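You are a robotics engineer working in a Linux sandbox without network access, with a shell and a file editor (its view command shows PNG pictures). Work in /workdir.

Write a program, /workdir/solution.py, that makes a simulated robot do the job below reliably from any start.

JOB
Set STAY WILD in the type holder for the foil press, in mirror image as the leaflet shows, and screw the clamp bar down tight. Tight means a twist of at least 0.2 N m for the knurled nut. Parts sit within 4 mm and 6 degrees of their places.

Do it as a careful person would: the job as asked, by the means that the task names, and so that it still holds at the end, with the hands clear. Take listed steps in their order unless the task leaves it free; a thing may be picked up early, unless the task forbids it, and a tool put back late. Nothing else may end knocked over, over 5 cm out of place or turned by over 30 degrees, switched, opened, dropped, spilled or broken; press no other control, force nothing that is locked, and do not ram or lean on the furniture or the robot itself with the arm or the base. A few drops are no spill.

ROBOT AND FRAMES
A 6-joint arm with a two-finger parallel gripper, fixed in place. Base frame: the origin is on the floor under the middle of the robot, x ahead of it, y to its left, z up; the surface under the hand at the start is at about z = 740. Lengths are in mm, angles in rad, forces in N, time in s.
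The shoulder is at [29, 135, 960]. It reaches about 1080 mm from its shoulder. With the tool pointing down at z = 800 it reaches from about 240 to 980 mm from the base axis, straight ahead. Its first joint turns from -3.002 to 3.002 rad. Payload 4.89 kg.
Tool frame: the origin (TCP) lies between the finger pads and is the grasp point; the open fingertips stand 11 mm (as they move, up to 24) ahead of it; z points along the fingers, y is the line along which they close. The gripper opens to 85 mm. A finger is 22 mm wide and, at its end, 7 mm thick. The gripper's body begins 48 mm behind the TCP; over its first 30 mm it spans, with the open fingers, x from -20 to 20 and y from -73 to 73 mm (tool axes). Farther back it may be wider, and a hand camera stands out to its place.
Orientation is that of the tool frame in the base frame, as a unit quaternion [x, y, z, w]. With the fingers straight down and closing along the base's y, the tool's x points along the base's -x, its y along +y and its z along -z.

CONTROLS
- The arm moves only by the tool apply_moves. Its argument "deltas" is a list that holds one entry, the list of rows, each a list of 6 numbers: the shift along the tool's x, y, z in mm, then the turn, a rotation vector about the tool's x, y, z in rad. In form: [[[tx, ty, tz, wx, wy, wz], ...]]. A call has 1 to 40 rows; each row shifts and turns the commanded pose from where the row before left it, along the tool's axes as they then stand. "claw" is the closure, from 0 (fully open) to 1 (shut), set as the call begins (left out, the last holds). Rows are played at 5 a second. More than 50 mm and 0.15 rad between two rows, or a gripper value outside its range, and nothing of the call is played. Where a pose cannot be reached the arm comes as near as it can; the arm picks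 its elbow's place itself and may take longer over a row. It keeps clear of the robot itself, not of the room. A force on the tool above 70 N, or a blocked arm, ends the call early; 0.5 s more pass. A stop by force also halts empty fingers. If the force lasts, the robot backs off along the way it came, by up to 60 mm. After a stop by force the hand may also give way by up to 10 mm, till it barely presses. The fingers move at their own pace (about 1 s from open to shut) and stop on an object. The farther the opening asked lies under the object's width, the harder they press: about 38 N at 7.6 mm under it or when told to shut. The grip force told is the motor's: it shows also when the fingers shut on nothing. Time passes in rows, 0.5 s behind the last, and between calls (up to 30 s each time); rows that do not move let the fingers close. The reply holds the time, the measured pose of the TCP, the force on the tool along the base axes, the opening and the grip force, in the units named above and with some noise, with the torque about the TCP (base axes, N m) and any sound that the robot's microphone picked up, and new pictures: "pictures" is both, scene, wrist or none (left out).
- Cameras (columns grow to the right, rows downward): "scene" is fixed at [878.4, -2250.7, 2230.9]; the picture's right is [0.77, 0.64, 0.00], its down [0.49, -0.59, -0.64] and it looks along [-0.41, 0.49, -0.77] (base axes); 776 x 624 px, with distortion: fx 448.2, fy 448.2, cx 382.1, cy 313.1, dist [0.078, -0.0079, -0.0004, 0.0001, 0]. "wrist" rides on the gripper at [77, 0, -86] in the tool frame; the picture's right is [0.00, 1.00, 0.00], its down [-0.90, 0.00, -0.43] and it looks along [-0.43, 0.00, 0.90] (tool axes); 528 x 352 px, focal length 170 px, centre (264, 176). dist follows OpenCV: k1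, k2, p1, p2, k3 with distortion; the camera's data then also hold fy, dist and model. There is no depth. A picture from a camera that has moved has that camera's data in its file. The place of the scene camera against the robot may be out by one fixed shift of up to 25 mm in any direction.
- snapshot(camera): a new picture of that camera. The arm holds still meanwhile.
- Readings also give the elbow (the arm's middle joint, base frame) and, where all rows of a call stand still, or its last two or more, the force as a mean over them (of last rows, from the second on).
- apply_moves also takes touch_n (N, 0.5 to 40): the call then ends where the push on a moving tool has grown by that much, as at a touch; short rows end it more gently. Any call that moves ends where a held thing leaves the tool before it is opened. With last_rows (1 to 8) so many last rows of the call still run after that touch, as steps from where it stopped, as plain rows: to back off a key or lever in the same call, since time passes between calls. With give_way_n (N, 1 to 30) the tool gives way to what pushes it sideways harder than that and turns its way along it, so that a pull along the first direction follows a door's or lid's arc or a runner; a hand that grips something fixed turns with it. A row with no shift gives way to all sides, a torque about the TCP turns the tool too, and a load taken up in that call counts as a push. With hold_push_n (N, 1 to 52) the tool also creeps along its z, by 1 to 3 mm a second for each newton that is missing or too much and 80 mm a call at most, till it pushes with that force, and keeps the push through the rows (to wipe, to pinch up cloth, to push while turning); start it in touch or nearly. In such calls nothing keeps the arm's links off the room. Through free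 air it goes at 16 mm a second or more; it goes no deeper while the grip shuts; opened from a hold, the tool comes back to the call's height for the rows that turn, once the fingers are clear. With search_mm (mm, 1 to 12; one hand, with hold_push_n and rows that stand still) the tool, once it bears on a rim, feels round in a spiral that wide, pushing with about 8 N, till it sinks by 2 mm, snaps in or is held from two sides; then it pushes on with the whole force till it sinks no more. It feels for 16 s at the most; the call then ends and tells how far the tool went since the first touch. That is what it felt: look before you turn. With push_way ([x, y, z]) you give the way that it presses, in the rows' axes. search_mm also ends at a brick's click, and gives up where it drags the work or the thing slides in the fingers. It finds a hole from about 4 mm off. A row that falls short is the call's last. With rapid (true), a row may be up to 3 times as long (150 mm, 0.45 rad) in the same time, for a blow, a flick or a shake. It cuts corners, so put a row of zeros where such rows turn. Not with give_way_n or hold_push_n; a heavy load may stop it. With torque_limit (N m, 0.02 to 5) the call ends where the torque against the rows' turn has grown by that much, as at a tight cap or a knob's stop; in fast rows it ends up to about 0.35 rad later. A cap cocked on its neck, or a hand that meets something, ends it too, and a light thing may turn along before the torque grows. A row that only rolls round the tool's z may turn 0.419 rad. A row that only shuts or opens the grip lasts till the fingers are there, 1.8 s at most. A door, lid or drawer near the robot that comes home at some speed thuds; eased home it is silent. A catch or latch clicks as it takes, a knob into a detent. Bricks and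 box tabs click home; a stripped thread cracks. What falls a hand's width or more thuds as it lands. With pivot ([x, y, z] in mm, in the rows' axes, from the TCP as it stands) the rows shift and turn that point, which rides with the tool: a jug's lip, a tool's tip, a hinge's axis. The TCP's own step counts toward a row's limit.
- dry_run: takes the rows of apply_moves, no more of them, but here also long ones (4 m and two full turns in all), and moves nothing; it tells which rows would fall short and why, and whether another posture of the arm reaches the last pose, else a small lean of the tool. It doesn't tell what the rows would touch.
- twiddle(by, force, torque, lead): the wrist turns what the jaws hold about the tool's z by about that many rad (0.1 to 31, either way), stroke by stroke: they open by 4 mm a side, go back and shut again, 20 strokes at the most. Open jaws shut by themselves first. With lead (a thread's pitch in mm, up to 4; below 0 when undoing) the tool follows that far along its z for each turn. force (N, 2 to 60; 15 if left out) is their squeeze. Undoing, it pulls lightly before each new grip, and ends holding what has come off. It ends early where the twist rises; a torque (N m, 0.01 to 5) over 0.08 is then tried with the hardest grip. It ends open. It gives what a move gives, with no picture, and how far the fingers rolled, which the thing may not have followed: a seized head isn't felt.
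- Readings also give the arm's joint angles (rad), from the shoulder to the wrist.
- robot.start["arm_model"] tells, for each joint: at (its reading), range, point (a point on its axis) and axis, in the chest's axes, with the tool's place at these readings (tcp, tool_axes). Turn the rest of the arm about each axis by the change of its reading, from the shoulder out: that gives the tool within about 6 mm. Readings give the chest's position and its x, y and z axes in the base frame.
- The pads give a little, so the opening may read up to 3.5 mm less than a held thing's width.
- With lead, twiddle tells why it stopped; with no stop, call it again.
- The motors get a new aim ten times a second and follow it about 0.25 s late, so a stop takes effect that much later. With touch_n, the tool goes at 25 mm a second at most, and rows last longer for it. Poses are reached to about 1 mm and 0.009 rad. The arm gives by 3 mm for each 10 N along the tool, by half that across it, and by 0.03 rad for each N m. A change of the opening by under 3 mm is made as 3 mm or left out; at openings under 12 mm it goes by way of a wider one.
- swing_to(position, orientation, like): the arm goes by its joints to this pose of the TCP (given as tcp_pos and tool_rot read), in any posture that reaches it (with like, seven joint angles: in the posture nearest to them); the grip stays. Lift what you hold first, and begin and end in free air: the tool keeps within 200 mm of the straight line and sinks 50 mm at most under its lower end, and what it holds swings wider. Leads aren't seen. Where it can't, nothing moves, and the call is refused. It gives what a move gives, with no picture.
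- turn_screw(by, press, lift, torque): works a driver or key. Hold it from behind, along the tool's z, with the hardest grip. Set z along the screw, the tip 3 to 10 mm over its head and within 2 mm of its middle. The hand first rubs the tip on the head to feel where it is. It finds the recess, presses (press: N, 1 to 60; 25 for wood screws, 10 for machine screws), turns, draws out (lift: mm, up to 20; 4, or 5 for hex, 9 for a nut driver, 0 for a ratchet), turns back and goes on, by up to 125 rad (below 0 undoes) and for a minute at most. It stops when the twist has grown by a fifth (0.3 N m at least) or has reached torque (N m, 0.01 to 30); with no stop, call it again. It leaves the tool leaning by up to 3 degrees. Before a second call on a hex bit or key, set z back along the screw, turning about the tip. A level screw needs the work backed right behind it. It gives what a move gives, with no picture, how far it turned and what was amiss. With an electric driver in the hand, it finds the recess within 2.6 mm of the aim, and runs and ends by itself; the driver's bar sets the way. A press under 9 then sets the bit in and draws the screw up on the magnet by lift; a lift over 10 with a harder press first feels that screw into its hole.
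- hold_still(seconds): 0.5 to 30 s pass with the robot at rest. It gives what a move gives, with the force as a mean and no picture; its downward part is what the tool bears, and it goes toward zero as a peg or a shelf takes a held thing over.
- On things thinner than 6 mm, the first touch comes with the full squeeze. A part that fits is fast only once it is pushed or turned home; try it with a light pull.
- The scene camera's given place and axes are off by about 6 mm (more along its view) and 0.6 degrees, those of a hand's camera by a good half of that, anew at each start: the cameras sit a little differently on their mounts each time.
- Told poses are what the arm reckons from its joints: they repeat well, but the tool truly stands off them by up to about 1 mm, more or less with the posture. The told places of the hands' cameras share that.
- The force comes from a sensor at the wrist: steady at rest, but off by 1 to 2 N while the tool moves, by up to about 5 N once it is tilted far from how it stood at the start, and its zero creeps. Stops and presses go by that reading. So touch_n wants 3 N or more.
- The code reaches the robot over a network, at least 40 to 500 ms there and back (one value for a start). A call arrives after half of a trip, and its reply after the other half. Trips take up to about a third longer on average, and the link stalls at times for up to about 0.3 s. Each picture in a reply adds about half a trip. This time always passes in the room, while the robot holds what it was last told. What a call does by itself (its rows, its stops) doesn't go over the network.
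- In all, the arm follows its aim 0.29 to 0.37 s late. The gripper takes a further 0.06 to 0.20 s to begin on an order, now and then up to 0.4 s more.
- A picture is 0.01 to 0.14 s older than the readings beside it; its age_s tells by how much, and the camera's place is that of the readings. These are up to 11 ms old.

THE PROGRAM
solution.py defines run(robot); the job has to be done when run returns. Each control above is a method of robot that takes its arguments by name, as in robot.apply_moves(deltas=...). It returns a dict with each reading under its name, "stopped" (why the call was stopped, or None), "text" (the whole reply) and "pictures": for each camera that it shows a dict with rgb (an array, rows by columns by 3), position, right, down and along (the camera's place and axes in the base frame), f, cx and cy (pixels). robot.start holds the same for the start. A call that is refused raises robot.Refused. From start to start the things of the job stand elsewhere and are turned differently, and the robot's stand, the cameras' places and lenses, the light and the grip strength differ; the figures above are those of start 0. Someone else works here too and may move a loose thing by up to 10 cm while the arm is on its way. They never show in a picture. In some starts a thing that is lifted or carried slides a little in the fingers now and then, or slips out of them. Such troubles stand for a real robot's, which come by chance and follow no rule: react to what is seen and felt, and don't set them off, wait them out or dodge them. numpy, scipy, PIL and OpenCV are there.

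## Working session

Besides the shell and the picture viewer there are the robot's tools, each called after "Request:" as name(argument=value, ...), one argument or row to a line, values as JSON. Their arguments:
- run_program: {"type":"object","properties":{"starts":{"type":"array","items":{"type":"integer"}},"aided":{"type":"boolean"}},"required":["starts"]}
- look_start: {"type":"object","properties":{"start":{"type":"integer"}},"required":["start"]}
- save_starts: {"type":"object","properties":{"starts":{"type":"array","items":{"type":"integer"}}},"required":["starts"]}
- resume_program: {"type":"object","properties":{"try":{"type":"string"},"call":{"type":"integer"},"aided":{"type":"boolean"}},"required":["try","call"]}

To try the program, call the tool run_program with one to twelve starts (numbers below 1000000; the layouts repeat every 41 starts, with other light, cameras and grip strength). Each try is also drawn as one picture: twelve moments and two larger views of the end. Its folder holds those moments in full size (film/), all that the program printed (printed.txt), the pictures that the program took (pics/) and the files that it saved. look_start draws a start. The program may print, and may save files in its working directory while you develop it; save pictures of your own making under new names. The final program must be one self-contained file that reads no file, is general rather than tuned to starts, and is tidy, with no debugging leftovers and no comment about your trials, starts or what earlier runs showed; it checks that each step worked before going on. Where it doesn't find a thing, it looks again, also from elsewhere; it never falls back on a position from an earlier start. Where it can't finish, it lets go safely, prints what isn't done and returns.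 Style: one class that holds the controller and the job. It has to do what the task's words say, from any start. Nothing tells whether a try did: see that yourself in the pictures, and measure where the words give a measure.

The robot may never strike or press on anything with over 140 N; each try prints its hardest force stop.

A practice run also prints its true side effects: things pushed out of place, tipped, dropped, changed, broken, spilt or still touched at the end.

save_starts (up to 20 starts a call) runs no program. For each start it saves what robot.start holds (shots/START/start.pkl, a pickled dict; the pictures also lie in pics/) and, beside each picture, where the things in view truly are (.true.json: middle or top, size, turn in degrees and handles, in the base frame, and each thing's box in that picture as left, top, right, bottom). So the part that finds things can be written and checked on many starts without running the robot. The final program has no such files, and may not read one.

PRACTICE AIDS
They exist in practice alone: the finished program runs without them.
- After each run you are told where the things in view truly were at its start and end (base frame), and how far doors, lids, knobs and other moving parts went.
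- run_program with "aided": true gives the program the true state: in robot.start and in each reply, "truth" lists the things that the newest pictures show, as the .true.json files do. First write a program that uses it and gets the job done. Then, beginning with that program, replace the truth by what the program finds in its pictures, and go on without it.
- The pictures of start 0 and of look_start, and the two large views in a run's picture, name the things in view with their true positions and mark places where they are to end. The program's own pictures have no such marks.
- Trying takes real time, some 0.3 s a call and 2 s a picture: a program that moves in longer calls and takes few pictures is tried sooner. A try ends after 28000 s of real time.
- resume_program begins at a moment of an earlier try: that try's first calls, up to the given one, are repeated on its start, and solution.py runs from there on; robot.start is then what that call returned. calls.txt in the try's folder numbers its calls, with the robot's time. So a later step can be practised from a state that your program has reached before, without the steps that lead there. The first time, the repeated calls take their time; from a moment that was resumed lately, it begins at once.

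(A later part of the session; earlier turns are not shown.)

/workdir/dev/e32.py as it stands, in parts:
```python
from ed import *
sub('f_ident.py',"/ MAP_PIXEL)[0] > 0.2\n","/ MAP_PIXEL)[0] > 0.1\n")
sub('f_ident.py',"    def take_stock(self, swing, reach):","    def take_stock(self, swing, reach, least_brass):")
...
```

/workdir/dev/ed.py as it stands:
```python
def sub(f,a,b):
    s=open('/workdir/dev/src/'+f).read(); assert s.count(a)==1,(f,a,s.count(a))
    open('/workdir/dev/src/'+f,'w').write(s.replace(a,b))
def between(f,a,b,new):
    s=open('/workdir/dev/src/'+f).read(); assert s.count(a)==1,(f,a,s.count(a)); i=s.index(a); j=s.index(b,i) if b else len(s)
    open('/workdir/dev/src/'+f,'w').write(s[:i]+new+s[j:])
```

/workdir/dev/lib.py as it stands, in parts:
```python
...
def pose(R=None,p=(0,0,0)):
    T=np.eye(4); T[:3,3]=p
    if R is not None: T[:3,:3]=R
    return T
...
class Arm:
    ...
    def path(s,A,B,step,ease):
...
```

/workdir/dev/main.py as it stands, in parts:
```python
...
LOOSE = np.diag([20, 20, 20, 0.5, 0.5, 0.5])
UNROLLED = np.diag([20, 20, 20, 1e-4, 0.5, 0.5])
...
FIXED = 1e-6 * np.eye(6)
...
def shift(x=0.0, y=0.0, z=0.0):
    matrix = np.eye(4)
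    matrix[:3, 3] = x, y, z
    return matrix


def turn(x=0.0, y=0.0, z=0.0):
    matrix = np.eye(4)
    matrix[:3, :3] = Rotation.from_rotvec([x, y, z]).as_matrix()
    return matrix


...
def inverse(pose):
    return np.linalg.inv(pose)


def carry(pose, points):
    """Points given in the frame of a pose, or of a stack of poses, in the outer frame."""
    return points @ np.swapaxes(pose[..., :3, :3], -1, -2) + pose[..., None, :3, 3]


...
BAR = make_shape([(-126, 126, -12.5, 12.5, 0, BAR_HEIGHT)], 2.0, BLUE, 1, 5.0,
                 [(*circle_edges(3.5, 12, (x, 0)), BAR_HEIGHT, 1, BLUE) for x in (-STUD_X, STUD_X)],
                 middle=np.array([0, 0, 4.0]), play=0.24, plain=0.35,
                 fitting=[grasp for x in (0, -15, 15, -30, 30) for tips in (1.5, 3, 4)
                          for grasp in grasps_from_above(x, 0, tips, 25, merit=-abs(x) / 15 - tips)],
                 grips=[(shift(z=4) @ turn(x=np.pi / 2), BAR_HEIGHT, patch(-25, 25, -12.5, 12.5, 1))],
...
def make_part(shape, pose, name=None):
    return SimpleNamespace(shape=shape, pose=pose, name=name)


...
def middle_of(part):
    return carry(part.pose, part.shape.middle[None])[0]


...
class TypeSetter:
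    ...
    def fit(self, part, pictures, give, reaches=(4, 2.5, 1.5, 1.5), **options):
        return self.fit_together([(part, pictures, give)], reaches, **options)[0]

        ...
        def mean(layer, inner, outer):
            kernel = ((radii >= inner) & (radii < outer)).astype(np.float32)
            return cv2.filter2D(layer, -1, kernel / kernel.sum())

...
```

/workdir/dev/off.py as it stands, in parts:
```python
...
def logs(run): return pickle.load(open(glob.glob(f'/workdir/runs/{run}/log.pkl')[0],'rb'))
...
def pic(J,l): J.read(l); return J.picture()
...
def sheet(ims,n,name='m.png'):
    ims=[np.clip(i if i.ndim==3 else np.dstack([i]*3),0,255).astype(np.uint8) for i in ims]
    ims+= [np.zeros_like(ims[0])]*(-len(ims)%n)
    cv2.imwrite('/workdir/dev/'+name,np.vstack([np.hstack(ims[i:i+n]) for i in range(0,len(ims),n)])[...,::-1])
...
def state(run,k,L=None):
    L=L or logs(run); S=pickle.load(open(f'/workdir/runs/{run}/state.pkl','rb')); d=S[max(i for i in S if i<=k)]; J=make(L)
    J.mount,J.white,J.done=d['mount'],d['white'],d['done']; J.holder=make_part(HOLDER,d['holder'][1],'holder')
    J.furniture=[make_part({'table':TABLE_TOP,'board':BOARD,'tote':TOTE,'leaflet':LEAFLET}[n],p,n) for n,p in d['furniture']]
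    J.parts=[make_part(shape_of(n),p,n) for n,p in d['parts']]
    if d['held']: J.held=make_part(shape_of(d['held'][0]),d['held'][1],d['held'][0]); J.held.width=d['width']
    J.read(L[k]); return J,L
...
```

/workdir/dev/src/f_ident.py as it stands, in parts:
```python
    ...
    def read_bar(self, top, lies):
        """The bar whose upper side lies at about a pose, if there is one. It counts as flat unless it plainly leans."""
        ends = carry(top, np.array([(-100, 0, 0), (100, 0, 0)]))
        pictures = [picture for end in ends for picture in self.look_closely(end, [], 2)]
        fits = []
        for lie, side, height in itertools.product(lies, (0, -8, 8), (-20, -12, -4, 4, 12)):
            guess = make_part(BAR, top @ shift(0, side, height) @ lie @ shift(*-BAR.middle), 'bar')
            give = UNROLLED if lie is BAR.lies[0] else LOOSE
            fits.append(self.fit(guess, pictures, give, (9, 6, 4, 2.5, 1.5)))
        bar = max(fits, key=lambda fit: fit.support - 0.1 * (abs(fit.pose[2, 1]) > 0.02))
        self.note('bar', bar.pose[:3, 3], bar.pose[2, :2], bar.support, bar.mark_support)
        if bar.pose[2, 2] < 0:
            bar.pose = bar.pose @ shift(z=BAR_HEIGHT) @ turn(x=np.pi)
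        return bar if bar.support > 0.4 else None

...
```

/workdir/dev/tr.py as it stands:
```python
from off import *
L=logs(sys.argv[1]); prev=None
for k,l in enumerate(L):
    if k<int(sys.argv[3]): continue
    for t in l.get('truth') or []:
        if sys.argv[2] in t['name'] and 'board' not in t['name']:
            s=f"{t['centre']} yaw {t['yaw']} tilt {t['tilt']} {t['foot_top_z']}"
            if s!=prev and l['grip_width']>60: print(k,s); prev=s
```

Request:
run_program(
  starts=[90,92,94,96,98,99],
  aided=true,
)

```text
start 90: the program ran to its end; ended at 1569 s after 450 calls; force stops 0; side effects: none; picture: runs/021_start90/film.png
truly, at the start (base frame, mm): type holder middle [580.0, 447.0, 761.0], turned 24.0 degrees; letter s type block middle [522.0, 706.0, 752.0], turned 160.0 degrees; letter t type block middle [724.0, 247.0, 760.0], turned -142.0 degrees; letter a type block middle [672.0, 317.0, 760.0], turned -56.0 degrees; star type block middle [393.0, 658.0, 760.0], turned 16.0 degrees; letter w type block middle [393.0, 571.0, 760.0], turned -49.0 degrees; letter i type block middle [715.0, 354.0, 760.0], turned 127.0 degrees; letter l type block middle [477.0, 659.0, 760.0], turned 68.0 degrees; clamp bar middle [830.0, 327.0, 760.0], turned -52.0 degrees; knurled nut middle [761.0, 177.0, 758.0], turned 158.0 degrees; knurled nut middle [843.0, 204.0, 758.0], turned -52.0 degrees; clamp bar board middle [774.0, 283.0, 748.0], turned -52.0 degrees
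truly, at the end (base frame, mm): type holder middle [580.0, 447.0, 761.0], turned 24.0 degrees; letter w type block middle [557.0, 432.0, 765.0], turned 24.0 degrees; letter i type block middle [587.0, 641.0, 752.0], turned 142.0 degrees; letter l type block middle [477.0, 659.0, 760.0], turned 68.0 degrees; letter d type block middle [240.0, 757.0, 760.0], turned 125.0 degrees; clamp bar middle [830.0, 327.0, 760.0], turned -52.0 degrees; knurled nut middle [761.0, 177.0, 758.0], turned 158.0 degrees; knurled nut middle [797.0, 250.0, 758.0], turned -51.0 degrees; type board middle [334.0, 683.0, 744.0], turned -44.0 degrees; foil type leaflet middle [801.0, 593.0, 873.0], turned -44.0 degrees; small green t-shirt middle [250.0, 1031.0, 776.0], its own corners (two of the hem, then the upper outer ends) [[243.0, 1013.0, 765.0], [262.0, 1023.0, 745.0], [221.0, 1087.0, 745.0], [341.0, 974.0, 752.0]], the middle of its top edge [297.0, 1073.0, 745.0], 20% lying open; shirt tote middle [182.0, 952.0, 770.0], turned -45.0 degrees; jig fittings board middle [800.0, 645.0, 535.0], turned -45.0 degrees
*: dropped for the test
W: dropped for the test
I: dropped for the test
I: there is no room to take the part
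I: there is no room to take the part
I: there is no room to take the part
I: there is no room to take the part
I: there is no room to take the part
I: there is no room to take the part
I: there is no room to take the part
I: there is no room to take the part
I: there is no room to take the part
I: there is no room to take the part
I: there is no room to take the part
Stopped: I could not be put in its place. Not done: I, L, D, bar, first nut, second nut.

start 92: the program ran to its end; ended at 1760 s after 536 calls; force stops 0; side effects: none; picture: runs/021_start92/film.png
truly, at the start (base frame, mm): type holder middle [490.0, 622.0, 761.0], turned 29.0 degrees; letter s type block middle [351.0, 873.0, 760.0], turned -18.0 degrees; letter t type block middle [745.0, 259.0, 760.0], turned 167.0 degrees; letter a type block middle [636.0, 369.0, 760.0], turned 33.0 degrees; letter y type block middle [254.0, 880.0, 760.0], turned 83.0 degrees; star type block middle [298.0, 631.0, 752.0], turned 99.0 degrees; letter w type block middle [184.0, 757.0, 756.0], turned -23.0 degrees; letter i type block middle [699.0, 337.0, 760.0], turned -125.0 degrees; letter l type block middle [471.0, 808.0, 752.0], turned -96.0 degrees; letter d type block middle [375.0, 746.0, 760.0], turned -24.0 degrees; clamp bar middle [785.0, 416.0, 760.0], turned -48.0 degrees; knurled nut middle [692.0, 432.0, 758.0], turned -135.0 degrees; knurled nut middle [799.0, 319.0, 758.0], turned 56.0 degrees
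truly, at the end (base frame, mm): type holder middle [490.0, 622.0, 761.0], turned 29.0 degrees; letter s type block middle [568.0, 660.0, 765.0], turned 29.0 degrees; letter t type block middle [551.0, 651.0, 765.0], turned 29.0 degrees; letter a type block middle [532.0, 641.0, 765.0], turned 29.0 degrees; letter y type block middle [513.0, 630.0, 765.0], turned 29.0 degrees; star type block middle [492.0, 618.0, 765.0], turned 29.0 degrees; letter w type block middle [468.0, 605.0, 765.0], turned 29.0 degrees; letter i type block middle [449.0, 594.0, 765.0], turned 29.0 degrees; letter l type block middle [436.0, 587.0, 765.0], turned 29.0 degrees; letter d type block middle [419.0, 577.0, 765.0], turned 29.0 degrees; clamp bar middle [464.0, 677.0, 744.0], turned 27.0 degrees; knurled nut middle [799.0, 319.0, 758.0], turned 56.0 degrees; type board middle [305.0, 800.0, 744.0], turned -45.0 degrees
T: dropped for the test
*: the part slipped out of the fingers
*: dropped for the test
W: dropped for the test
L: the part slipped out of the fingers
bar: dropped for the test
bar: there is no room to take the part
bar: there is no room to take the part
bar: there is no room to take the part
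bar: there is no room to take the part
bar: there is no room to take the part
bar: there is no room to take the part
bar: there is no room to take the part
bar: there is no room to take the part
bar: there is no room to take the part
bar: there is no room to take the part
bar: there is no room to take the part
Stopped: bar could not be put in its place. Not done: bar, first nut, second nut.

start 94: the program ran to its end; ended at 1748 s after 523 calls; force stops 0; side effects: none; picture: runs/021_start94/film.png
truly, at the start (base frame, mm): type holder middle [478.0, 435.0, 761.0], turned -95.0 degrees; letter s type block middle [264.0, 856.0, 760.0], turned -77.0 degrees; letter t type block middle [721.0, 148.0, 760.0], turned 71.0 degrees; letter a type block middle [600.0, 283.0, 760.0], turned -98.0 degrees; letter y type block middle [269.0, 635.0, 760.0], turned 72.0 degrees; star type block middle [188.0, 809.0, 757.0], turned 41.0 degrees; letter w type block middle [277.0, 543.0, 758.0], turned 154.0 degrees; letter i type block middle [674.0, 225.0, 760.0], turned 92.0 degrees; letter l type block middle [363.0, 715.0, 760.0], turned -111.0 degrees; letter d type block middle [207.0, 706.0, 760.0], turned 129.0 degrees; clamp bar middle [745.0, 325.0, 760.0], turned -47.0 degrees; knurled nut middle [657.0, 353.0, 758.0], turned -84.0 degrees; knurled nut middle [769.0, 204.0, 758.0], turned -47.0 degrees; type board middle [275.0, 701.0, 744.0], turned -46.0 degrees; clamp bar board middle [692.0, 276.0, 748.0], turned -47.0 degrees
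truly, at the end (base frame, mm): type holder middle [478.0, 435.0, 761.0], turned -95.0 degrees; letter s type block middle [466.0, 349.0, 765.0], turned -95.0 degrees; letter t type block middle [468.0, 368.0, 765.0], turned -95.0 degrees; letter a type block middle [469.0, 389.0, 765.0], turned -95.0 degrees; letter y type block middle [471.0, 412.0, 765.0], turned -95.0 degrees; star type block middle [474.0, 435.0, 765.0], turned -95.0 degrees; letter w type block middle [476.0, 463.0, 765.0], turned -95.0 degrees; letter i type block middle [477.0, 484.0, 765.0], turned -95.0 degrees; letter l type block middle [479.0, 499.0, 765.0], turned -95.0 degrees; letter d type block middle [481.0, 520.0, 765.0], turned -95.0 degrees; clamp bar middle [497.0, 433.0, 766.0], turned 85.0 degrees; knurled nut middle [657.0, 353.0, 758.0], turned -84.0 degrees; knurled nut middle [768.0, 204.0, 758.0], turned -47.0 degrees; foil type leaflet middle [642.0, 665.0, 873.0], turned -49.0 degrees; type board middle [275.0, 701.0, 744.0], turned -46.0 degrees; clamp bar board middle [692.0, 276.0, 748.0], turned -47.0 degrees
T: dropped for the test
A: dropped for the test
*: dropped for the test
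*: the fingers did not close on the part
bar: dropped for the test
bar: dropped for the test
bar: dropped for the test
bar: the fingers did not close on the part
capped

start 96: the program ran to its end; ended at 1492 s after 472 calls; force stops 0; side effects: none; picture: runs/021_start96/film.png
truly, at the start (base frame, mm): type holder middle [504.0, 558.0, 761.0], turned -41.0 degrees; letter s type block middle [452.0, 859.0, 752.0], turned -147.0 degrees; letter t type block middle [731.0, 293.0, 760.0], turned -135.0 degrees; letter a type block middle [700.0, 344.0, 760.0], turned -16.0 degrees; star type block middle [229.0, 803.0, 760.0], turned -86.0 degrees; letter w type block middle [261.0, 689.0, 760.0], turned 151.0 degrees; letter i type block middle [676.0, 454.0, 760.0], turned 124.0 degrees; letter l type block middle [374.0, 931.0, 752.0], turned 133.0 degrees; letter d type block middle [360.0, 734.0, 760.0], turned 72.0 degrees; clamp bar middle [781.0, 427.0, 760.0], turned -45.0 degrees; knurled nut middle [695.0, 419.0, 758.0], turned -45.0 degrees; knurled nut middle [783.0, 323.0, 758.0], turned 82.0 degrees; clamp bar board middle [730.0, 376.0, 748.0], turned -45.0 degrees
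truly, at the end (base frame, mm): type holder middle [504.0, 558.0, 761.0], turned -41.0 degrees; letter s type block middle [566.0, 498.0, 765.0], turned -41.0 degrees; letter t type block middle [552.0, 511.0, 765.0], turned -41.0 degrees; letter a type block middle [536.0, 525.0, 765.0], turned -41.0 degrees; letter y type block middle [519.0, 540.0, 765.0], turned -41.0 degrees; star type block middle [501.0, 555.0, 765.0], turned -41.0 degrees; letter w type block middle [480.0, 573.0, 765.0], turned -41.0 degrees; letter i type block middle [464.0, 587.0, 765.0], turned -41.0 degrees; letter l type block middle [452.0, 597.0, 765.0], turned -41.0 degrees; letter d type block middle [437.0, 610.0, 765.0], turned -41.0 degrees; clamp bar middle [518.0, 573.0, 766.0], turned -41.0 degrees; knurled nut middle [695.0, 419.0, 758.0], turned -45.0 degrees; knurled nut middle [783.0, 323.0, 758.0], turned 82.0 degrees; clamp bar board middle [730.0, 376.0, 748.0], turned -45.0 degrees; foil type leaflet middle [714.0, 746.0, 873.0], turned -52.0 degrees; type board middle [297.0, 795.0, 744.0], turned -44.0 degrees
T: dropped for the test
A: dropped for the test
Y: dropped for the test
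Y: the part slipped out of the fingers
L: the part slipped out of the fingers
bar: dropped for the test
bar: dropped for the test
bar: dropped for the test
capped

start 98: the program ran to its end; ended at 1451 s after 494 calls; force stops 0; side effects: none; picture: runs/021_start98/film.png
truly, at the start (base frame, mm): type holder middle [468.0, 517.0, 761.0], turned 98.0 degrees; letter s type block middle [398.0, 713.0, 758.0], turned 85.0 degrees; letter t type block middle [658.0, 219.0, 760.0], turned -144.0 degrees; letter a type block middle [570.0, 341.0, 760.0], turned -58.0 degrees; letter y type block middle [157.0, 711.0, 760.0], turned 5.0 degrees; star type block middle [318.0, 638.0, 760.0], turned -64.0 degrees; letter w type block middle [186.0, 803.0, 760.0], turned 54.0 degrees; letter i type block middle [611.0, 284.0, 760.0], turned -51.0 degrees; letter l type block middle [365.0, 782.0, 748.0], turned -67.0 degrees; letter d type block middle [220.0, 584.0, 756.0], turned 138.0 degrees; clamp bar middle [728.0, 344.0, 760.0], turned -54.0 degrees; knurled nut middle [698.0, 182.0, 758.0], turned 20.0 degrees; knurled nut middle [744.0, 250.0, 758.0], turned -35.0 degrees; clamp bar board middle [670.0, 302.0, 748.0], turned -54.0 degrees
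truly, at the end (base frame, mm): type holder middle [468.0, 517.0, 761.0], turned 98.0 degrees; letter s type block middle [459.0, 603.0, 765.0], turned 98.0 degrees; letter t type block middle [462.0, 584.0, 765.0], turned 98.0 degrees; letter a type block middle [465.0, 563.0, 765.0], turned 98.0 degrees; letter y type block middle [468.0, 540.0, 765.0], turned 98.0 degrees; star type block middle [471.0, 517.0, 765.0], turned 98.0 degrees; letter w type block middle [476.0, 490.0, 765.0], turned 98.0 degrees; letter i type block middle [479.0, 469.0, 765.0], turned 98.0 degrees; letter l type block middle [480.0, 454.0, 765.0], turned 98.0 degrees; letter d type block middle [484.0, 435.0, 765.0], turned 98.0 degrees; clamp bar middle [447.0, 514.0, 766.0], turned 98.0 degrees; knurled nut middle [698.0, 182.0, 758.0], turned 20.0 degrees; knurled nut middle [744.0, 250.0, 758.0], turned -35.0 degrees; type board middle [243.0, 730.0, 744.0], turned -49.0 degrees; foil type leaflet middle [655.0, 669.0, 873.0], turned -45.0 degrees; shirt tote middle [75.0, 988.0, 770.0], turned -45.0 degrees
T: dropped for the test
A: dropped for the test
*: dropped for the test
bar: dropped for the test
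bar: the part slipped out of the fingers
bar: the fingers did not close on the part
bar: the fingers did not close on the part
bar: the fingers did not close on the part
bar: stopped in row 1: the held thing left the tool; the commanded pose is now the measured one
bar: dropped for the test
bar: dropped for the test
capped

start 99: the program ran to its end; ended at 1739 s after 553 calls; force stops 0; side effects: none; picture: runs/021_start99/film.png
truly, at the start (base frame, mm): type holder middle [603.0, 472.0, 761.0], turned -143.0 degrees; letter s type block middle [491.0, 718.0, 760.0], turned 89.0 degrees; letter t type block middle [785.0, 227.0, 760.0], turned -144.0 degrees; letter a type block middle [716.0, 293.0, 760.0], turned -9.0 degrees; letter y type block middle [258.0, 701.0, 759.0], turned -22.0 degrees; star type block middle [308.0, 838.0, 760.0], turned 34.0 degrees; letter w type block middle [387.0, 721.0, 760.0], turned -135.0 degrees; letter i type block middle [825.0, 192.0, 760.0], turned -157.0 degrees; letter l type block middle [542.0, 772.0, 752.0], turned -2.0 degrees; letter d type block middle [457.0, 644.0, 760.0], turned -148.0 degrees; clamp bar middle [856.0, 352.0, 760.0], turned -54.0 degrees; knurled nut middle [786.0, 368.0, 758.0], turned -80.0 degrees; knurled nut middle [847.0, 243.0, 758.0], turned 119.0 degrees
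truly, at the end (base frame, mm): type holder middle [603.0, 472.0, 761.0], turned -143.0 degrees; letter s type block middle [531.0, 424.0, 765.0], turned -143.0 degrees; letter t type block middle [547.0, 435.0, 765.0], turned -143.0 degrees; letter a type block middle [564.0, 448.0, 765.0], turned -143.0 degrees; letter y type block middle [582.0, 462.0, 765.0], turned -143.0 degrees; star type block middle [601.0, 476.0, 765.0], turned -143.0 degrees; letter w type block middle [623.0, 492.0, 765.0], turned -143.0 degrees; letter i type block middle [641.0, 505.0, 765.0], turned -143.0 degrees; letter l type block middle [652.0, 514.0, 765.0], turned -143.0 degrees; letter d type block middle [669.0, 526.0, 765.0], turned -143.0 degrees; clamp bar middle [615.0, 455.0, 766.0], turned 37.0 degrees; knurled nut middle [786.0, 368.0, 758.0], turned -80.0 degrees; knurled nut middle [847.0, 243.0, 758.0], turned 119.0 degrees; foil type leaflet middle [784.0, 662.0, 873.0], turned -45.0 degrees; type board middle [376.0, 730.0, 744.0], turned -45.0 degrees; clamp bar board middle [797.0, 309.0, 748.0], turned -54.0 degrees
A: dropped for the test
A: the part slipped out of the fingers
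A: the part is not where it was
Y: dropped for the test
Y: the part slipped out of the fingers
I: dropped for the test
I: the part slipped out of the fingers
bar: dropped for the test
bar: dropped for the test
bar: dropped for the test
bar: stopped in row 1: the held thing left the tool; the commanded pose is now the measured one
capped
```

```bash
cd /workdir/dev; awk '/INJECT I/{f=1} f' ../runs/021_start90/out.txt | grep "stock\|block \|MISHAP" | cut -c1-200 | head -8; echo; awk '/INJECT bar/{f=1} f' ../runs/021_start92/out.txt | grep "stock\| bar \[\|MISHAP" | cut -c1-200 | head -8; echo; awk '/INJECT bar/{f=1} f' ../runs/021_start98/out.txt | grep "detour\|closed\| bar \[\|MISHAP\|put down" | cut -c1-150 | head -32; python tr.py 021_start98 'clamp bar' 230 | head -12
cat > f11.py <<'E'
from off import *
for run,name in (('021_start90','I'),('021_start92','bar')):
    L=logs(run); k=[int(l.split()[0]) for l in open(f'/workdir/runs/{run}/out.txt') if 'no room' in l][0]
    J,_=state(run,k,L); T=[t for i in range(k+1) for t in L[i].get('truth') or [] if t['name']==('clamp bar' if name=='bar' else 'letter i type block')][-1]
    print(run,k,T['centre'],T['yaw'],T['tilt'],'holder frame',carry(inverse(J.holder.pose),np.array([T['centre']]))[0])
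    for p in J.furniture[1:]: print('  ',p.name,carry(inverse(p.pose),np.array([T['centre']]))[0])
    print('   pictures',[i for i in range(k-6,k+1) if L[i].get('pictures')])
E
python f11.py
```

```text
 208  660.9 MISHAP I dropped for the test [516.2 655.  821.8]
 226  719.3 block 3 [582.16 628.87 752.  ] I:3/180
 228  724.5 block 5 [582.16 628.87 752.  ] I:9/180 D:-2/180 L:-11/90
 228  724.5 stock L[478 658 758]/0 D[241 758 757]/0 nut[761 178 760]/0 bar[830 328 759]/0 nut[797 250 759]/0 I[585 639 751]/180
 228  724.5 MISHAP I there is no room to take the part [517.6 629.7 815.2]
 246  795.3 block 3 [582.16 628.87 752.  ] I:4/180
 248  800.4 block 5 [582.16 628.87 752.  ] I:8/180 D:-2/180 L:-12/90
 248  800.4 stock L[478 658 758]/0 D[241 758 757]/0 nut[761 178 760]/0 bar[830 328 759]/0 nut[797 250 759]/0 I[585 639 751]/180

 305  981.2 INJECT bar [ 2.67 31.39 66.93]
 306  982.6 MISHAP bar dropped for the test [479.1 650.7 832. ]
 325 1045.8 bar [465.28 676.52 739.87] [ 0. -0.] 0.72 0.15
 325 1045.8 stock nut[800 319 760]/0 nut[693 432 760]/0 bar[465 677 744]/0
 325 1045.8 MISHAP bar there is no room to take the part [275.4 601.3 800.5]
 344 1110.0 bar [465.43 676.42 740.45] [0. 0.] 0.72 0.15
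 344 1110.0 stock nut[800 319 760]/0 nut[693 432 760]/0 bar[465 676 744]/0
 344 1110.0 MISHAP bar there is no room to take the part [275.5 601.3 799.9]

 285  845.8 INJECT bar [-8.35  9.72 67.39]
 286  847.1 MISHAP bar dropped for the test [459.6 506.3 832.1]
 305  905.9 bar [418.23 495.82 758.84] [-0.12 -0.  ] 0.73 0.33
 309  915.6 closed 25.9 38.9 [ 1.09 -0.08  0.27  0.   -0.   -0.  ]
 310  917.6 MISHAP bar the part slipped out of the fingers [400.2 521.3 820.6]
 330  978.8 bar [421.87 493.94 758.19] [-0.11 -0.  ] 0.69 0.35
 333  987.5 closed 14.4 38.0 [ 0.75 -0.81 -7.27 -0.   -0.   -0.01]
 333  987.5 MISHAP bar the fingers did not close on the part [429.3 484.9 794.8]
 353 1049.1 bar [422.51 495.21 758.82] [-0.11 -0.  ] 0.71 0.31
 356 1057.7 closed 14.7 39.0 [ 0.29 -1.49 -6.42 -0.    0.   -0.01]
 356 1057.7 MISHAP bar the fingers did not close on the part [430.6 485.5 794.5]
 376 1119.1 bar [423.57 496.85 758.54] [-0.1 -0. ] 0.7 0.3
 379 1127.5 closed 14.4 38.7 [-0.55 -0.85 -7.19 -0.    0.   -0.01]
 379 1127.5 MISHAP bar the fingers did not close on the part [430.5 488.2 794.8]
 399 1188.6 bar [424.05 499.45 758.83] [-0.12 -0.  ] 0.72 0.33
 404 1199.9 MISHAP bar stopped in row 1: the held thing left the tool; the commanded pose is now the measured one [430.  493.  794.5]
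 424 1260.4 bar [416.72 494.14 760.87] [-0.16 -0.  ] 0.78 0.2
 427 1268.8 closed 25.3 38.6 [ 0.07 -0.63 -0.44  0.   -0.    0.  ]
 429 1273.2 INJECT bar [11.56  1.39 66.29]
 430 1274.4 MISHAP bar dropped for the test [465.  527.2 832.3]
 449 1335.0 bar [468.22 527.68 776.66] [-0.01 -0.  ] 0.74 0.38
 452 1344.1 closed 24.8 39.2 [-0.09  0.7   0.42 -0.    0.    0.  ]
 454 1347.8 INJECT bar [13.84  0.55 66.95]
 455 1349.1 MISHAP bar dropped for the test [465.4 529.8 831.9]
 474 1409.2 bar [465.79 529.93 776.31] [ 0.   -0.01] 0.73 0.35
 477 1418.4 closed 24.8 38.2 [ 0.19  0.29 -0.28 -0.01  0.    0.01]
 480 1424.3 hold bar [0.87 0.87 0.87] 53 slid [ 0.05 -0.09  0.41  0.   -0.    0.  ]
 494 1450.5 bar [448.38 513.33 763.45] [-0.01 -0.  ] 0.72 0.5
242 [728.0, 344.0, 760.0] yaw -54.0 tilt 0 [756.0, 764.0]
289 [417.0, 497.0, 764.0] yaw 125.0 tilt 27 [740.0, 788.0]
314 [421.0, 495.0, 765.0] yaw 124.0 tilt 27 [740.0, 789.0]
337 [422.0, 497.0, 765.0] yaw 123.0 tilt 27 [740.0, 789.0]
360 [422.0, 499.0, 765.0] yaw 122.0 tilt 27 [740.0, 789.0]
383 [423.0, 501.0, 765.0] yaw 121.0 tilt 26 [740.0, 789.0]
408 [416.0, 496.0, 764.0] yaw 126.0 tilt 9 [740.0, 789.0]
433 [468.0, 529.0, 780.0] yaw 102.0 tilt 0 [776.0, 784.0]
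458 [465.0, 531.0, 780.0] yaw 100.0 tilt 0 [776.0, 784.0]
491 [447.0, 514.0, 766.0] yaw 98.0 tilt 0 [762.0, 770.0]
021_start90 228 [587.0, 641.0, 752.0] 142.0 180 holder frame [ 85.04 173.59  13.36]
   board [396.32 -75.83  12.  ]
   board [-212.94 -144.54   12.  ]
   leaflet [-189.42    0.08   23.86]
   tote [-507.49  -65.82   12.  ]
   pictures [222, 223, 224, 225, 226, 227, 228]
021_start92 325 [464.0, 677.0, 744.0] 27.0 180 holder frame [ 2.82 61.75  4.43]
   board [408.67  -3.53   4.  ]
   board [-199.09  -23.81    4.  ]
   leaflet [-86.26 -67.32 124.6 ]
   tote [-491.94   61.66    4.  ]
   pictures [319, 320, 321, 322, 323, 324, 325]
```

```bash
cd /workdir/dev; cat > f12.py <<'E'
from off import *
import os
from multiprocessing import Pool
def one(run):
    L=logs(run); ls=open(f'/workdir/runs/{run}/out.txt').readlines(); out=[]
    for l,n in zip(ls,ls[1:]):
        w=l.split()
        if w[2]=='bar' and w[3].startswith('[') and 'seat' not in n:
            k=int(w[0]); J,_=state(run,k+1,L); P=[pic(J,L[i]) for i in range(k-3,k+1) if L[i].get('pictures')]
            T=[t for i in range(k+1) for t in L[i].get('truth') or [] if t['name']=='clamp bar'][-1]
            top=shift(*np.add(T['centre'],(1,1,3)))@turn(z=np.radians(T['yaw']))
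            fits=[J.fit(make_part(BAR,top@shift(0,s,h)@lie@shift(*-BAR.middle),'bar'),P,UNROLLED if lie is BAR.lies[0] else LOOSE,(9,6,4,2.5,1.5)) for lie in BAR.lies for s in (0,-8,8) for h in (-12,-4,4)]
            flat=max(fits[:9],key=lambda f:f.support); R=[f for f in fits[9:] if abs(f.pose[2,1])>0.2]; rol=max(R,key=lambda f:f.support)
            c=[J.fit(f,P,FIXED,(1.5,),creases=True).crease_support for f in (flat,rol)]
            tilt=min(T['tilt'],180-T['tilt'])
            out.append((tilt,f"{run} {k} tilt {tilt} flat {flat.support:.2f} m{flat.mark_support:.2f} c{c[0]:.2f} | roll {np.degrees(np.arcsin(rol.pose[2,1])):.0f} {rol.support:.2f} m{rol.mark_support:.2f} c{c[1]:.2f}",rol.support-flat.support,rol.mark_support-flat.mark_support,c[1]-c[0]))
    return out
with Pool(2) as p: O=sum(p.map(one,[os.path.basename(d) for d in sorted(glob.glob('/workdir/runs/02[01]_start*'))]),[])
F=np.array([o[2:] for o in O if o[0]<10]); print(len(F),'flat: diff support, mark, crease: max',F.max(0),'mean',F.mean(0),'sd',F.std(0))
seen=set()
for o in sorted(O):
    key=o[1].split()[0]+str(o[0]//3)
    if o[0]>=10 and key not in seen: print(o[1]); seen.add(key)
E
python f12.py
```

```text
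47 flat: diff support, mark, crease: max [0.19 0.15 0.19] mean [-0.03 -0.08 -0.49] sd [0.06 0.15 0.21]
020_start90 307 tilt 16 flat 0.73 m0.35 c0.52 | roll 16 0.78 m0.42 c0.41
020_start84 448 tilt 17 flat 0.65 m0.27 c0.21 | roll 18 0.72 m0.35 c0.40
021_start99 509 tilt 18 flat 0.75 m0.31 c0.08 | roll 32 0.82 m0.00 c0.36
021_start94 454 tilt 19 flat 0.63 m0.29 c0.27 | roll 26 0.78 m0.00 c0.15
021_start98 399 tilt 26 flat 0.73 m0.33 c0.34 | roll -26 0.81 m0.36 c0.64
021_start98 305 tilt 27 flat 0.73 m0.33 c0.20 | roll -26 0.79 m0.38 c0.68
021_start96 400 tilt 30 flat 0.64 m0.15 c0.46 | roll -31 0.74 m0.16 c0.39
021_start94 477 tilt 45 flat 0.44 m0.10 c0.30 | roll -44 0.68 m0.08 c0.45
020_start90 356 tilt 46 flat 0.59 m0.18 c0.47 | roll 47 0.79 m0.17 c0.61
020_start90 379 tilt 59 flat 0.45 m0.11 c0.34 | roll 60 0.76 m0.11 c0.54
021_start94 378 tilt 59 flat 0.35 m0.05 c0.15 | roll 58 0.83 m0.00 c0.21
020_start93 378 tilt 90 flat 0.44 m0.09 c0.02 | roll 89 0.91 m0.00 c0.77
```

```bash
cd /workdir/dev; cat > e33.py <<'E'
from ed import *
sub('f_ident.py','''            give = UNROLLED if lie is BAR.lies[0] else LOOSE
            fits.append(self.fit(guess, pictures, give, (9, 6, 4, 2.5, 1.5)))
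        bar = max(fits, key=lambda fit: fit.support - 0.1 * (abs(fit.pose[2, 1]) > 0.02))
''','''            fit = self.fit(guess, pictures, UNROLLED if lie is BAR.lies[0] else LOOSE, (9, 6, 4, 2.5, 1.5))
            if lie is BAR.lies[0] or abs(fit.pose[2, 1]) > 0.2:
                fits.append(self.fit(fit, pictures, FIXED, (1.5,), creases=True))
        bar = max(fits, key=lambda fit: fit.support + 0.25 * fit.crease_support - 0.05 * (abs(fit.pose[2, 1]) > 0.2))
''')
E
python e33.py; cat > f13.py <<'E'
from off import *
import os
from multiprocessing import Pool
def one(run):
    L=logs(run); ls=open(f'/workdir/runs/{run}/out.txt').readlines(); out=[]
    for l,n in zip(ls,ls[1:]):
        w=l.split()
        if w[2]=='bar' and w[3].startswith('[') and not (run=='019_start92' and int(w[0]) not in (49,227,276)):
            k=int(w[0]); seat='seat' in n; J,_=state(run,k+(not seat),L); P=[pic(J,L[i]) for i in range(k-3,k+1) if L[i].get('pictures')]
            T=[t for i in range(k+1) for t in L[i].get('truth') or [] if t['name']=='clamp bar'][-1]
            it=iter([P[:2],P[2:]]); J.look_closely=lambda *a:next(it); J.note=lambda *a:None
            b=J.read_bar(shift(*np.add(T['centre'],(1,1,3)))@turn(z=np.radians(T['yaw'])),BAR.lies)
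            tilt=min(T['tilt'],180-T['tilt']); got=b and np.degrees(np.arccos(min(1,b.pose[2,2])))
            err=b and middle_of(b)-T['centre']
            out.append((b is not None and abs(got-tilt)<8 and np.abs(err).max()<3.5,seat,err,f'{run} {k} seat {seat} tilt {tilt} got {got} err {err}'))
    return out
with Pool(2) as p: O=sum(p.map(one,[os.path.basename(d) for d in sorted(glob.glob('/workdir/runs/02[01]_start*')+glob.glob('/workdir/runs/019_start*'))]),[])
print(len(O),sum(o[0] for o in O),'sd',np.std([o[2] for o in O if o[0]],0))
for o in O:
    if not o[0]: print(o[3])
E
time python f13.py
```

```text
107 101 sd [0.66 0.56 0.79]
019_start82 315 seat True tilt 0 got 28.09900563766422 err [-0.51 -0.35  3.82]
019_start83 186 seat True tilt 0 got 13.454152063485461 err [-0.59 -0.14  2.2 ]
020_start84 395 seat False tilt 6 got 71.16867362192536 err [ 1.06  2.79 28.22]
020_start90 307 seat False tilt 16 got 0.20310706679829282 err [ 0.14 -0.67  0.54]
021_start99 509 seat False tilt 18 got 31.463283776400992 err [0.23 0.28 2.57]
021_start99 533 seat False tilt 0 got 28.3152745029293 err [0.11 0.29 3.27]
real	1m16.554s
user	2m12.904s
sys	0m1.715s
```

```bash
cd /workdir/dev; cat > f14.py <<'E'
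from off import *
ims=[]
for run,k in (('020_start84',395),('021_start99',533),('019_start82',315)):
    L=logs(run); J,_=state(run,k,L); P=[pic(J,L[i]) for i in range(k-3,k+1) if L[i].get('pictures')]
    print(run,[(i,t['centre'],t['tilt']) for i in range(k-3,k+4) for t in L[i].get('truth') or [] if t['name']=='clamp bar'])
    T=[t for i in range(k+1) for t in L[i].get('truth') or [] if t['name']=='clamp bar'][-1]
    top=shift(*np.add(T['centre'],(1,1,3)))@turn(z=np.radians(T['yaw']))
    for lie in BAR.lies:
        fits=[J.fit(J.fit(make_part(BAR,top@shift(0,s,h)@lie@shift(*-BAR.middle),'bar'),P,UNROLLED if lie is BAR.lies[0] else LOOSE,(9,6,4,2.5,1.5)),P,FIXED,(1.5,),creases=True) for s in (0,-8,8) for h in (-20,-12,-4,4,12)]
        f=max(fits,key=lambda f:f.support+.25*f.crease_support); print('  ',middle_of(f),np.degrees(np.arcsin(f.pose[2,1])).round(),f.support.round(2),f.crease_support.round(2),f.mark_support.round(2),f.count)
    ims+=[cv2.resize(p.rgb,None,fx=.75,fy=.75) for p in P]
sheet(ims,4)
E
python f14.py
```

```text
020_start84 []
   [613.66 526.98 841.84] -0.0 0.39 0.35 0.25 64
   [615.14 523.35 847.61] 18.0 0.47 0.0 0.12 34
   [611.25 535.74 844.62] -59.0 0.54 0.32 0.0 46
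   [611.06 536.79 841.22] 70.0 0.54 0.51 0.0 49
021_start99 [(530, [606.0, 480.0, 780.0], 180), (531, [606.0, 480.0, 780.0], 180), (532, [606.0, 480.0, 780.0], 180), (533, [606.0, 480.0, 780.0], 180), (534, [606.0, 480.0, 780.0], 180), (535, [606.0, 480.0, 780.0], 180), (536, [606.0, 480.0, 780.0], 180)]
   [606.26 480.21 782.26] 0.0 0.68 0.13 0.48 338
   [606.3  480.16 781.88] -3.0 0.67 0.1 0.49 339
   [606.28 480.3  783.24] -28.0 0.64 0.3 0.22 387
   [606.11 480.29 783.27] 28.0 0.69 0.27 0.0 339
019_start82 [(312, [402.0, 525.0, 766.0], 0), (313, [402.0, 525.0, 766.0], 0), (314, [402.0, 525.0, 766.0], 0), (315, [402.0, 525.0, 766.0], 0), (316, [402.0, 525.0, 766.0], 0), (317, [402.0, 525.0, 766.0], 0), (318, [402.0, 525.0, 766.0], 0)]
   [401.12 524.75 770.76] -0.0 0.76 0.07 0.4 457
   [401.16 524.64 770.5 ] 1.0 0.74 0.27 0.4 412
   [401.74 524.76 770.4 ] -18.0 0.67 0.65 0.29 438
   [401.49 524.65 769.82] 28.0 0.8 0.24 0.0 328
```

View /workdir/dev/m.png

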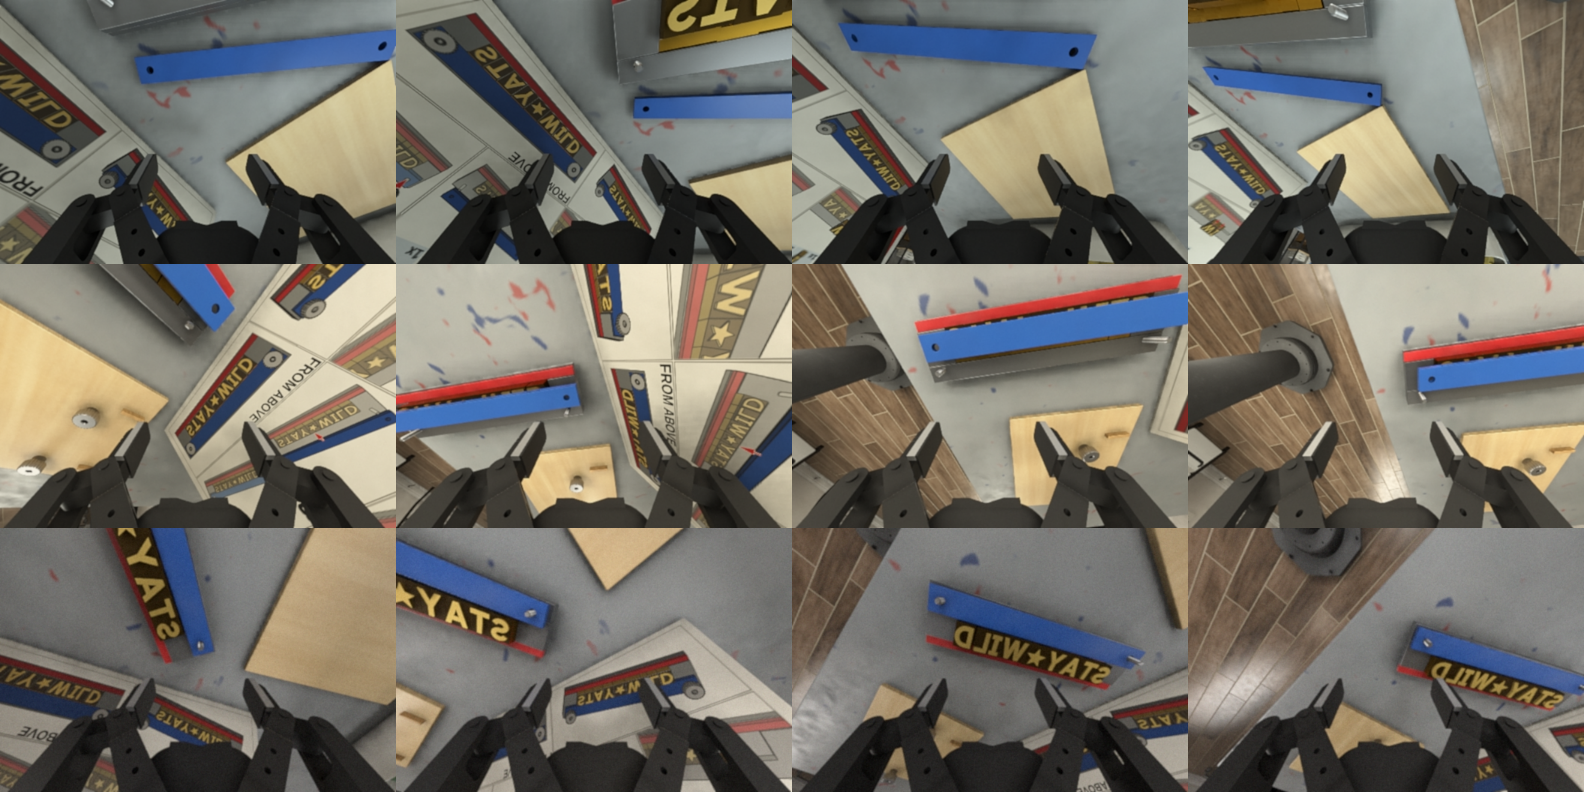

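```bash
cd /workdir/dev; ls; ls src; wc -l src/*; grep -n "mark_support\|crease_support" -r src
```

```text
a.png
b.png
blk19.pkl
build.sh
c.py
cache_012_1.pkl
cache_012_10.pkl
cache_012_11.pkl
cache_012_15.pkl
cache_012_18.pkl
cache_012_2.pkl
cache_012_23.pkl
cache_012_3.pkl
cache_012_4.pkl
cache_012_5.pkl
cache_012_6.pkl
cache_012_9.pkl
cache_parts_1.pkl
cache_parts_10.pkl
cache_parts_11.pkl
cache_parts_15.pkl
cache_parts_18.pkl
cache_parts_2.pkl
cache_parts_23.pkl
cache_parts_3.pkl
cache_parts_4.pkl
cache_parts_5.pkl
cache_parts_6.pkl
cache_parts_9.pkl
d1.py
d2.py
d3.py
d4.py
d5.py
e1.py
e2.py
e20.py
e21.py
e22.py
e23.py
e24.py
e25.py
e26.py
e27.py
e28.py
e29.py
e3.py
e30.py
e31.py
e32.py
e33.py
e4.py
ed.py
f1.py
f10.py
f11.py
f12.py
f13.py
f14.py
f2.py
f3.py
f4.py
f5.py
f6.py
f7.py
f8.py
f9.py
final.py
final_out.py
geo.py
hand.py
he19.npy
hold_013_start13.pkl
hold_013_start19.pkl
hold_013_start8.pkl
l0.png
l1.png
l10.png
l11.png
l2.png
l3.png
l4.png
l5.png
l6.png
l7.png
l8.png
l9.png
lib.py
m.png
m0.png
m1.png
m2.png
m_block.py
m_holder.py
main.py
main013.py
main014.py
main015.py
main016.py
met.py
mkstate.py
ms.png
ms1.txt
ms2.txt
o1.txt
o8.txt
off.py
rep.py
src
src014
src019
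t1.py
t10.py
t11.py
t12.py
t13.py
t14.py
t15.py
t16.py
t17.py
t18.py
t19.py
t2.py
t20.py
t21.py
t22.py
t23.py
t24.py
t25.py
t26.py
t27.py
t28.py
t29.py
t3.py
t30.py
t4.py
t40.py
t41.py
t42.py
t43.py
t44.py
t45.py
t46.py
t47.py
t48.py
t49.py
t5.py
t50.py
t51.pkl
t51.py
t52.py
t53.py
t54.py
t55.py
t56.py
t57.py
t58.py
t59.py
t6.py
t60.py
t61.py
t7.py
t8.py
t9.py
tail.py
tr.py
tumbled.pkl
v.py
a_head.py
b_models.py
c_core.py
d_survey.py
e_spots.py
f_ident.py
g_plan.py
h_job.py
  157 src/a_head.py
  306 src/b_models.py
  275 src/c_core.py
  142 src/d_survey.py
  127 src/e_spots.py
  245 src/f_ident.py
  148 src/g_plan.py
  370 src/h_job.py
 1770 total
src/f_ident.py:87:                            + 30 * max(fit.mark_support - 0.5, 0) - 3 * max(afloat - 1, 0))
src/f_ident.py:131:        bar = max(fits, key=lambda fit: fit.support + 0.25 * fit.crease_support - 0.05 * (abs(fit.pose[2, 1]) > 0.2))
src/f_ident.py:132:        self.note('bar', bar.pose[:3, 3], bar.pose[2, :2], bar.support, bar.mark_support)
src/f_ident.py:177:                     for fit in fits if fit.mark_support > 0.5 and upright(fit)]
src/c_core.py:269:                fit.support, fit.mark_support, fit.crease_support = shares
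src/d_survey.py:74:            holder = max(sides, key=lambda side: side.crease_support)
src/h_job.py:7:        self.note('confirm', part.name, seen.support, seen.mark_support, seen.count, twist(inverse(part.pose) @ seen.pose))
src/h_job.py:190:        self.note('placed', letter, seen.support, seen.mark_support, seen.count, twist(inverse(place) @ seen.pose))
src/h_job.py:191:        if max(seen.support, seen.mark_support) < 0.4 or not self.in_place(seen, letter):
```

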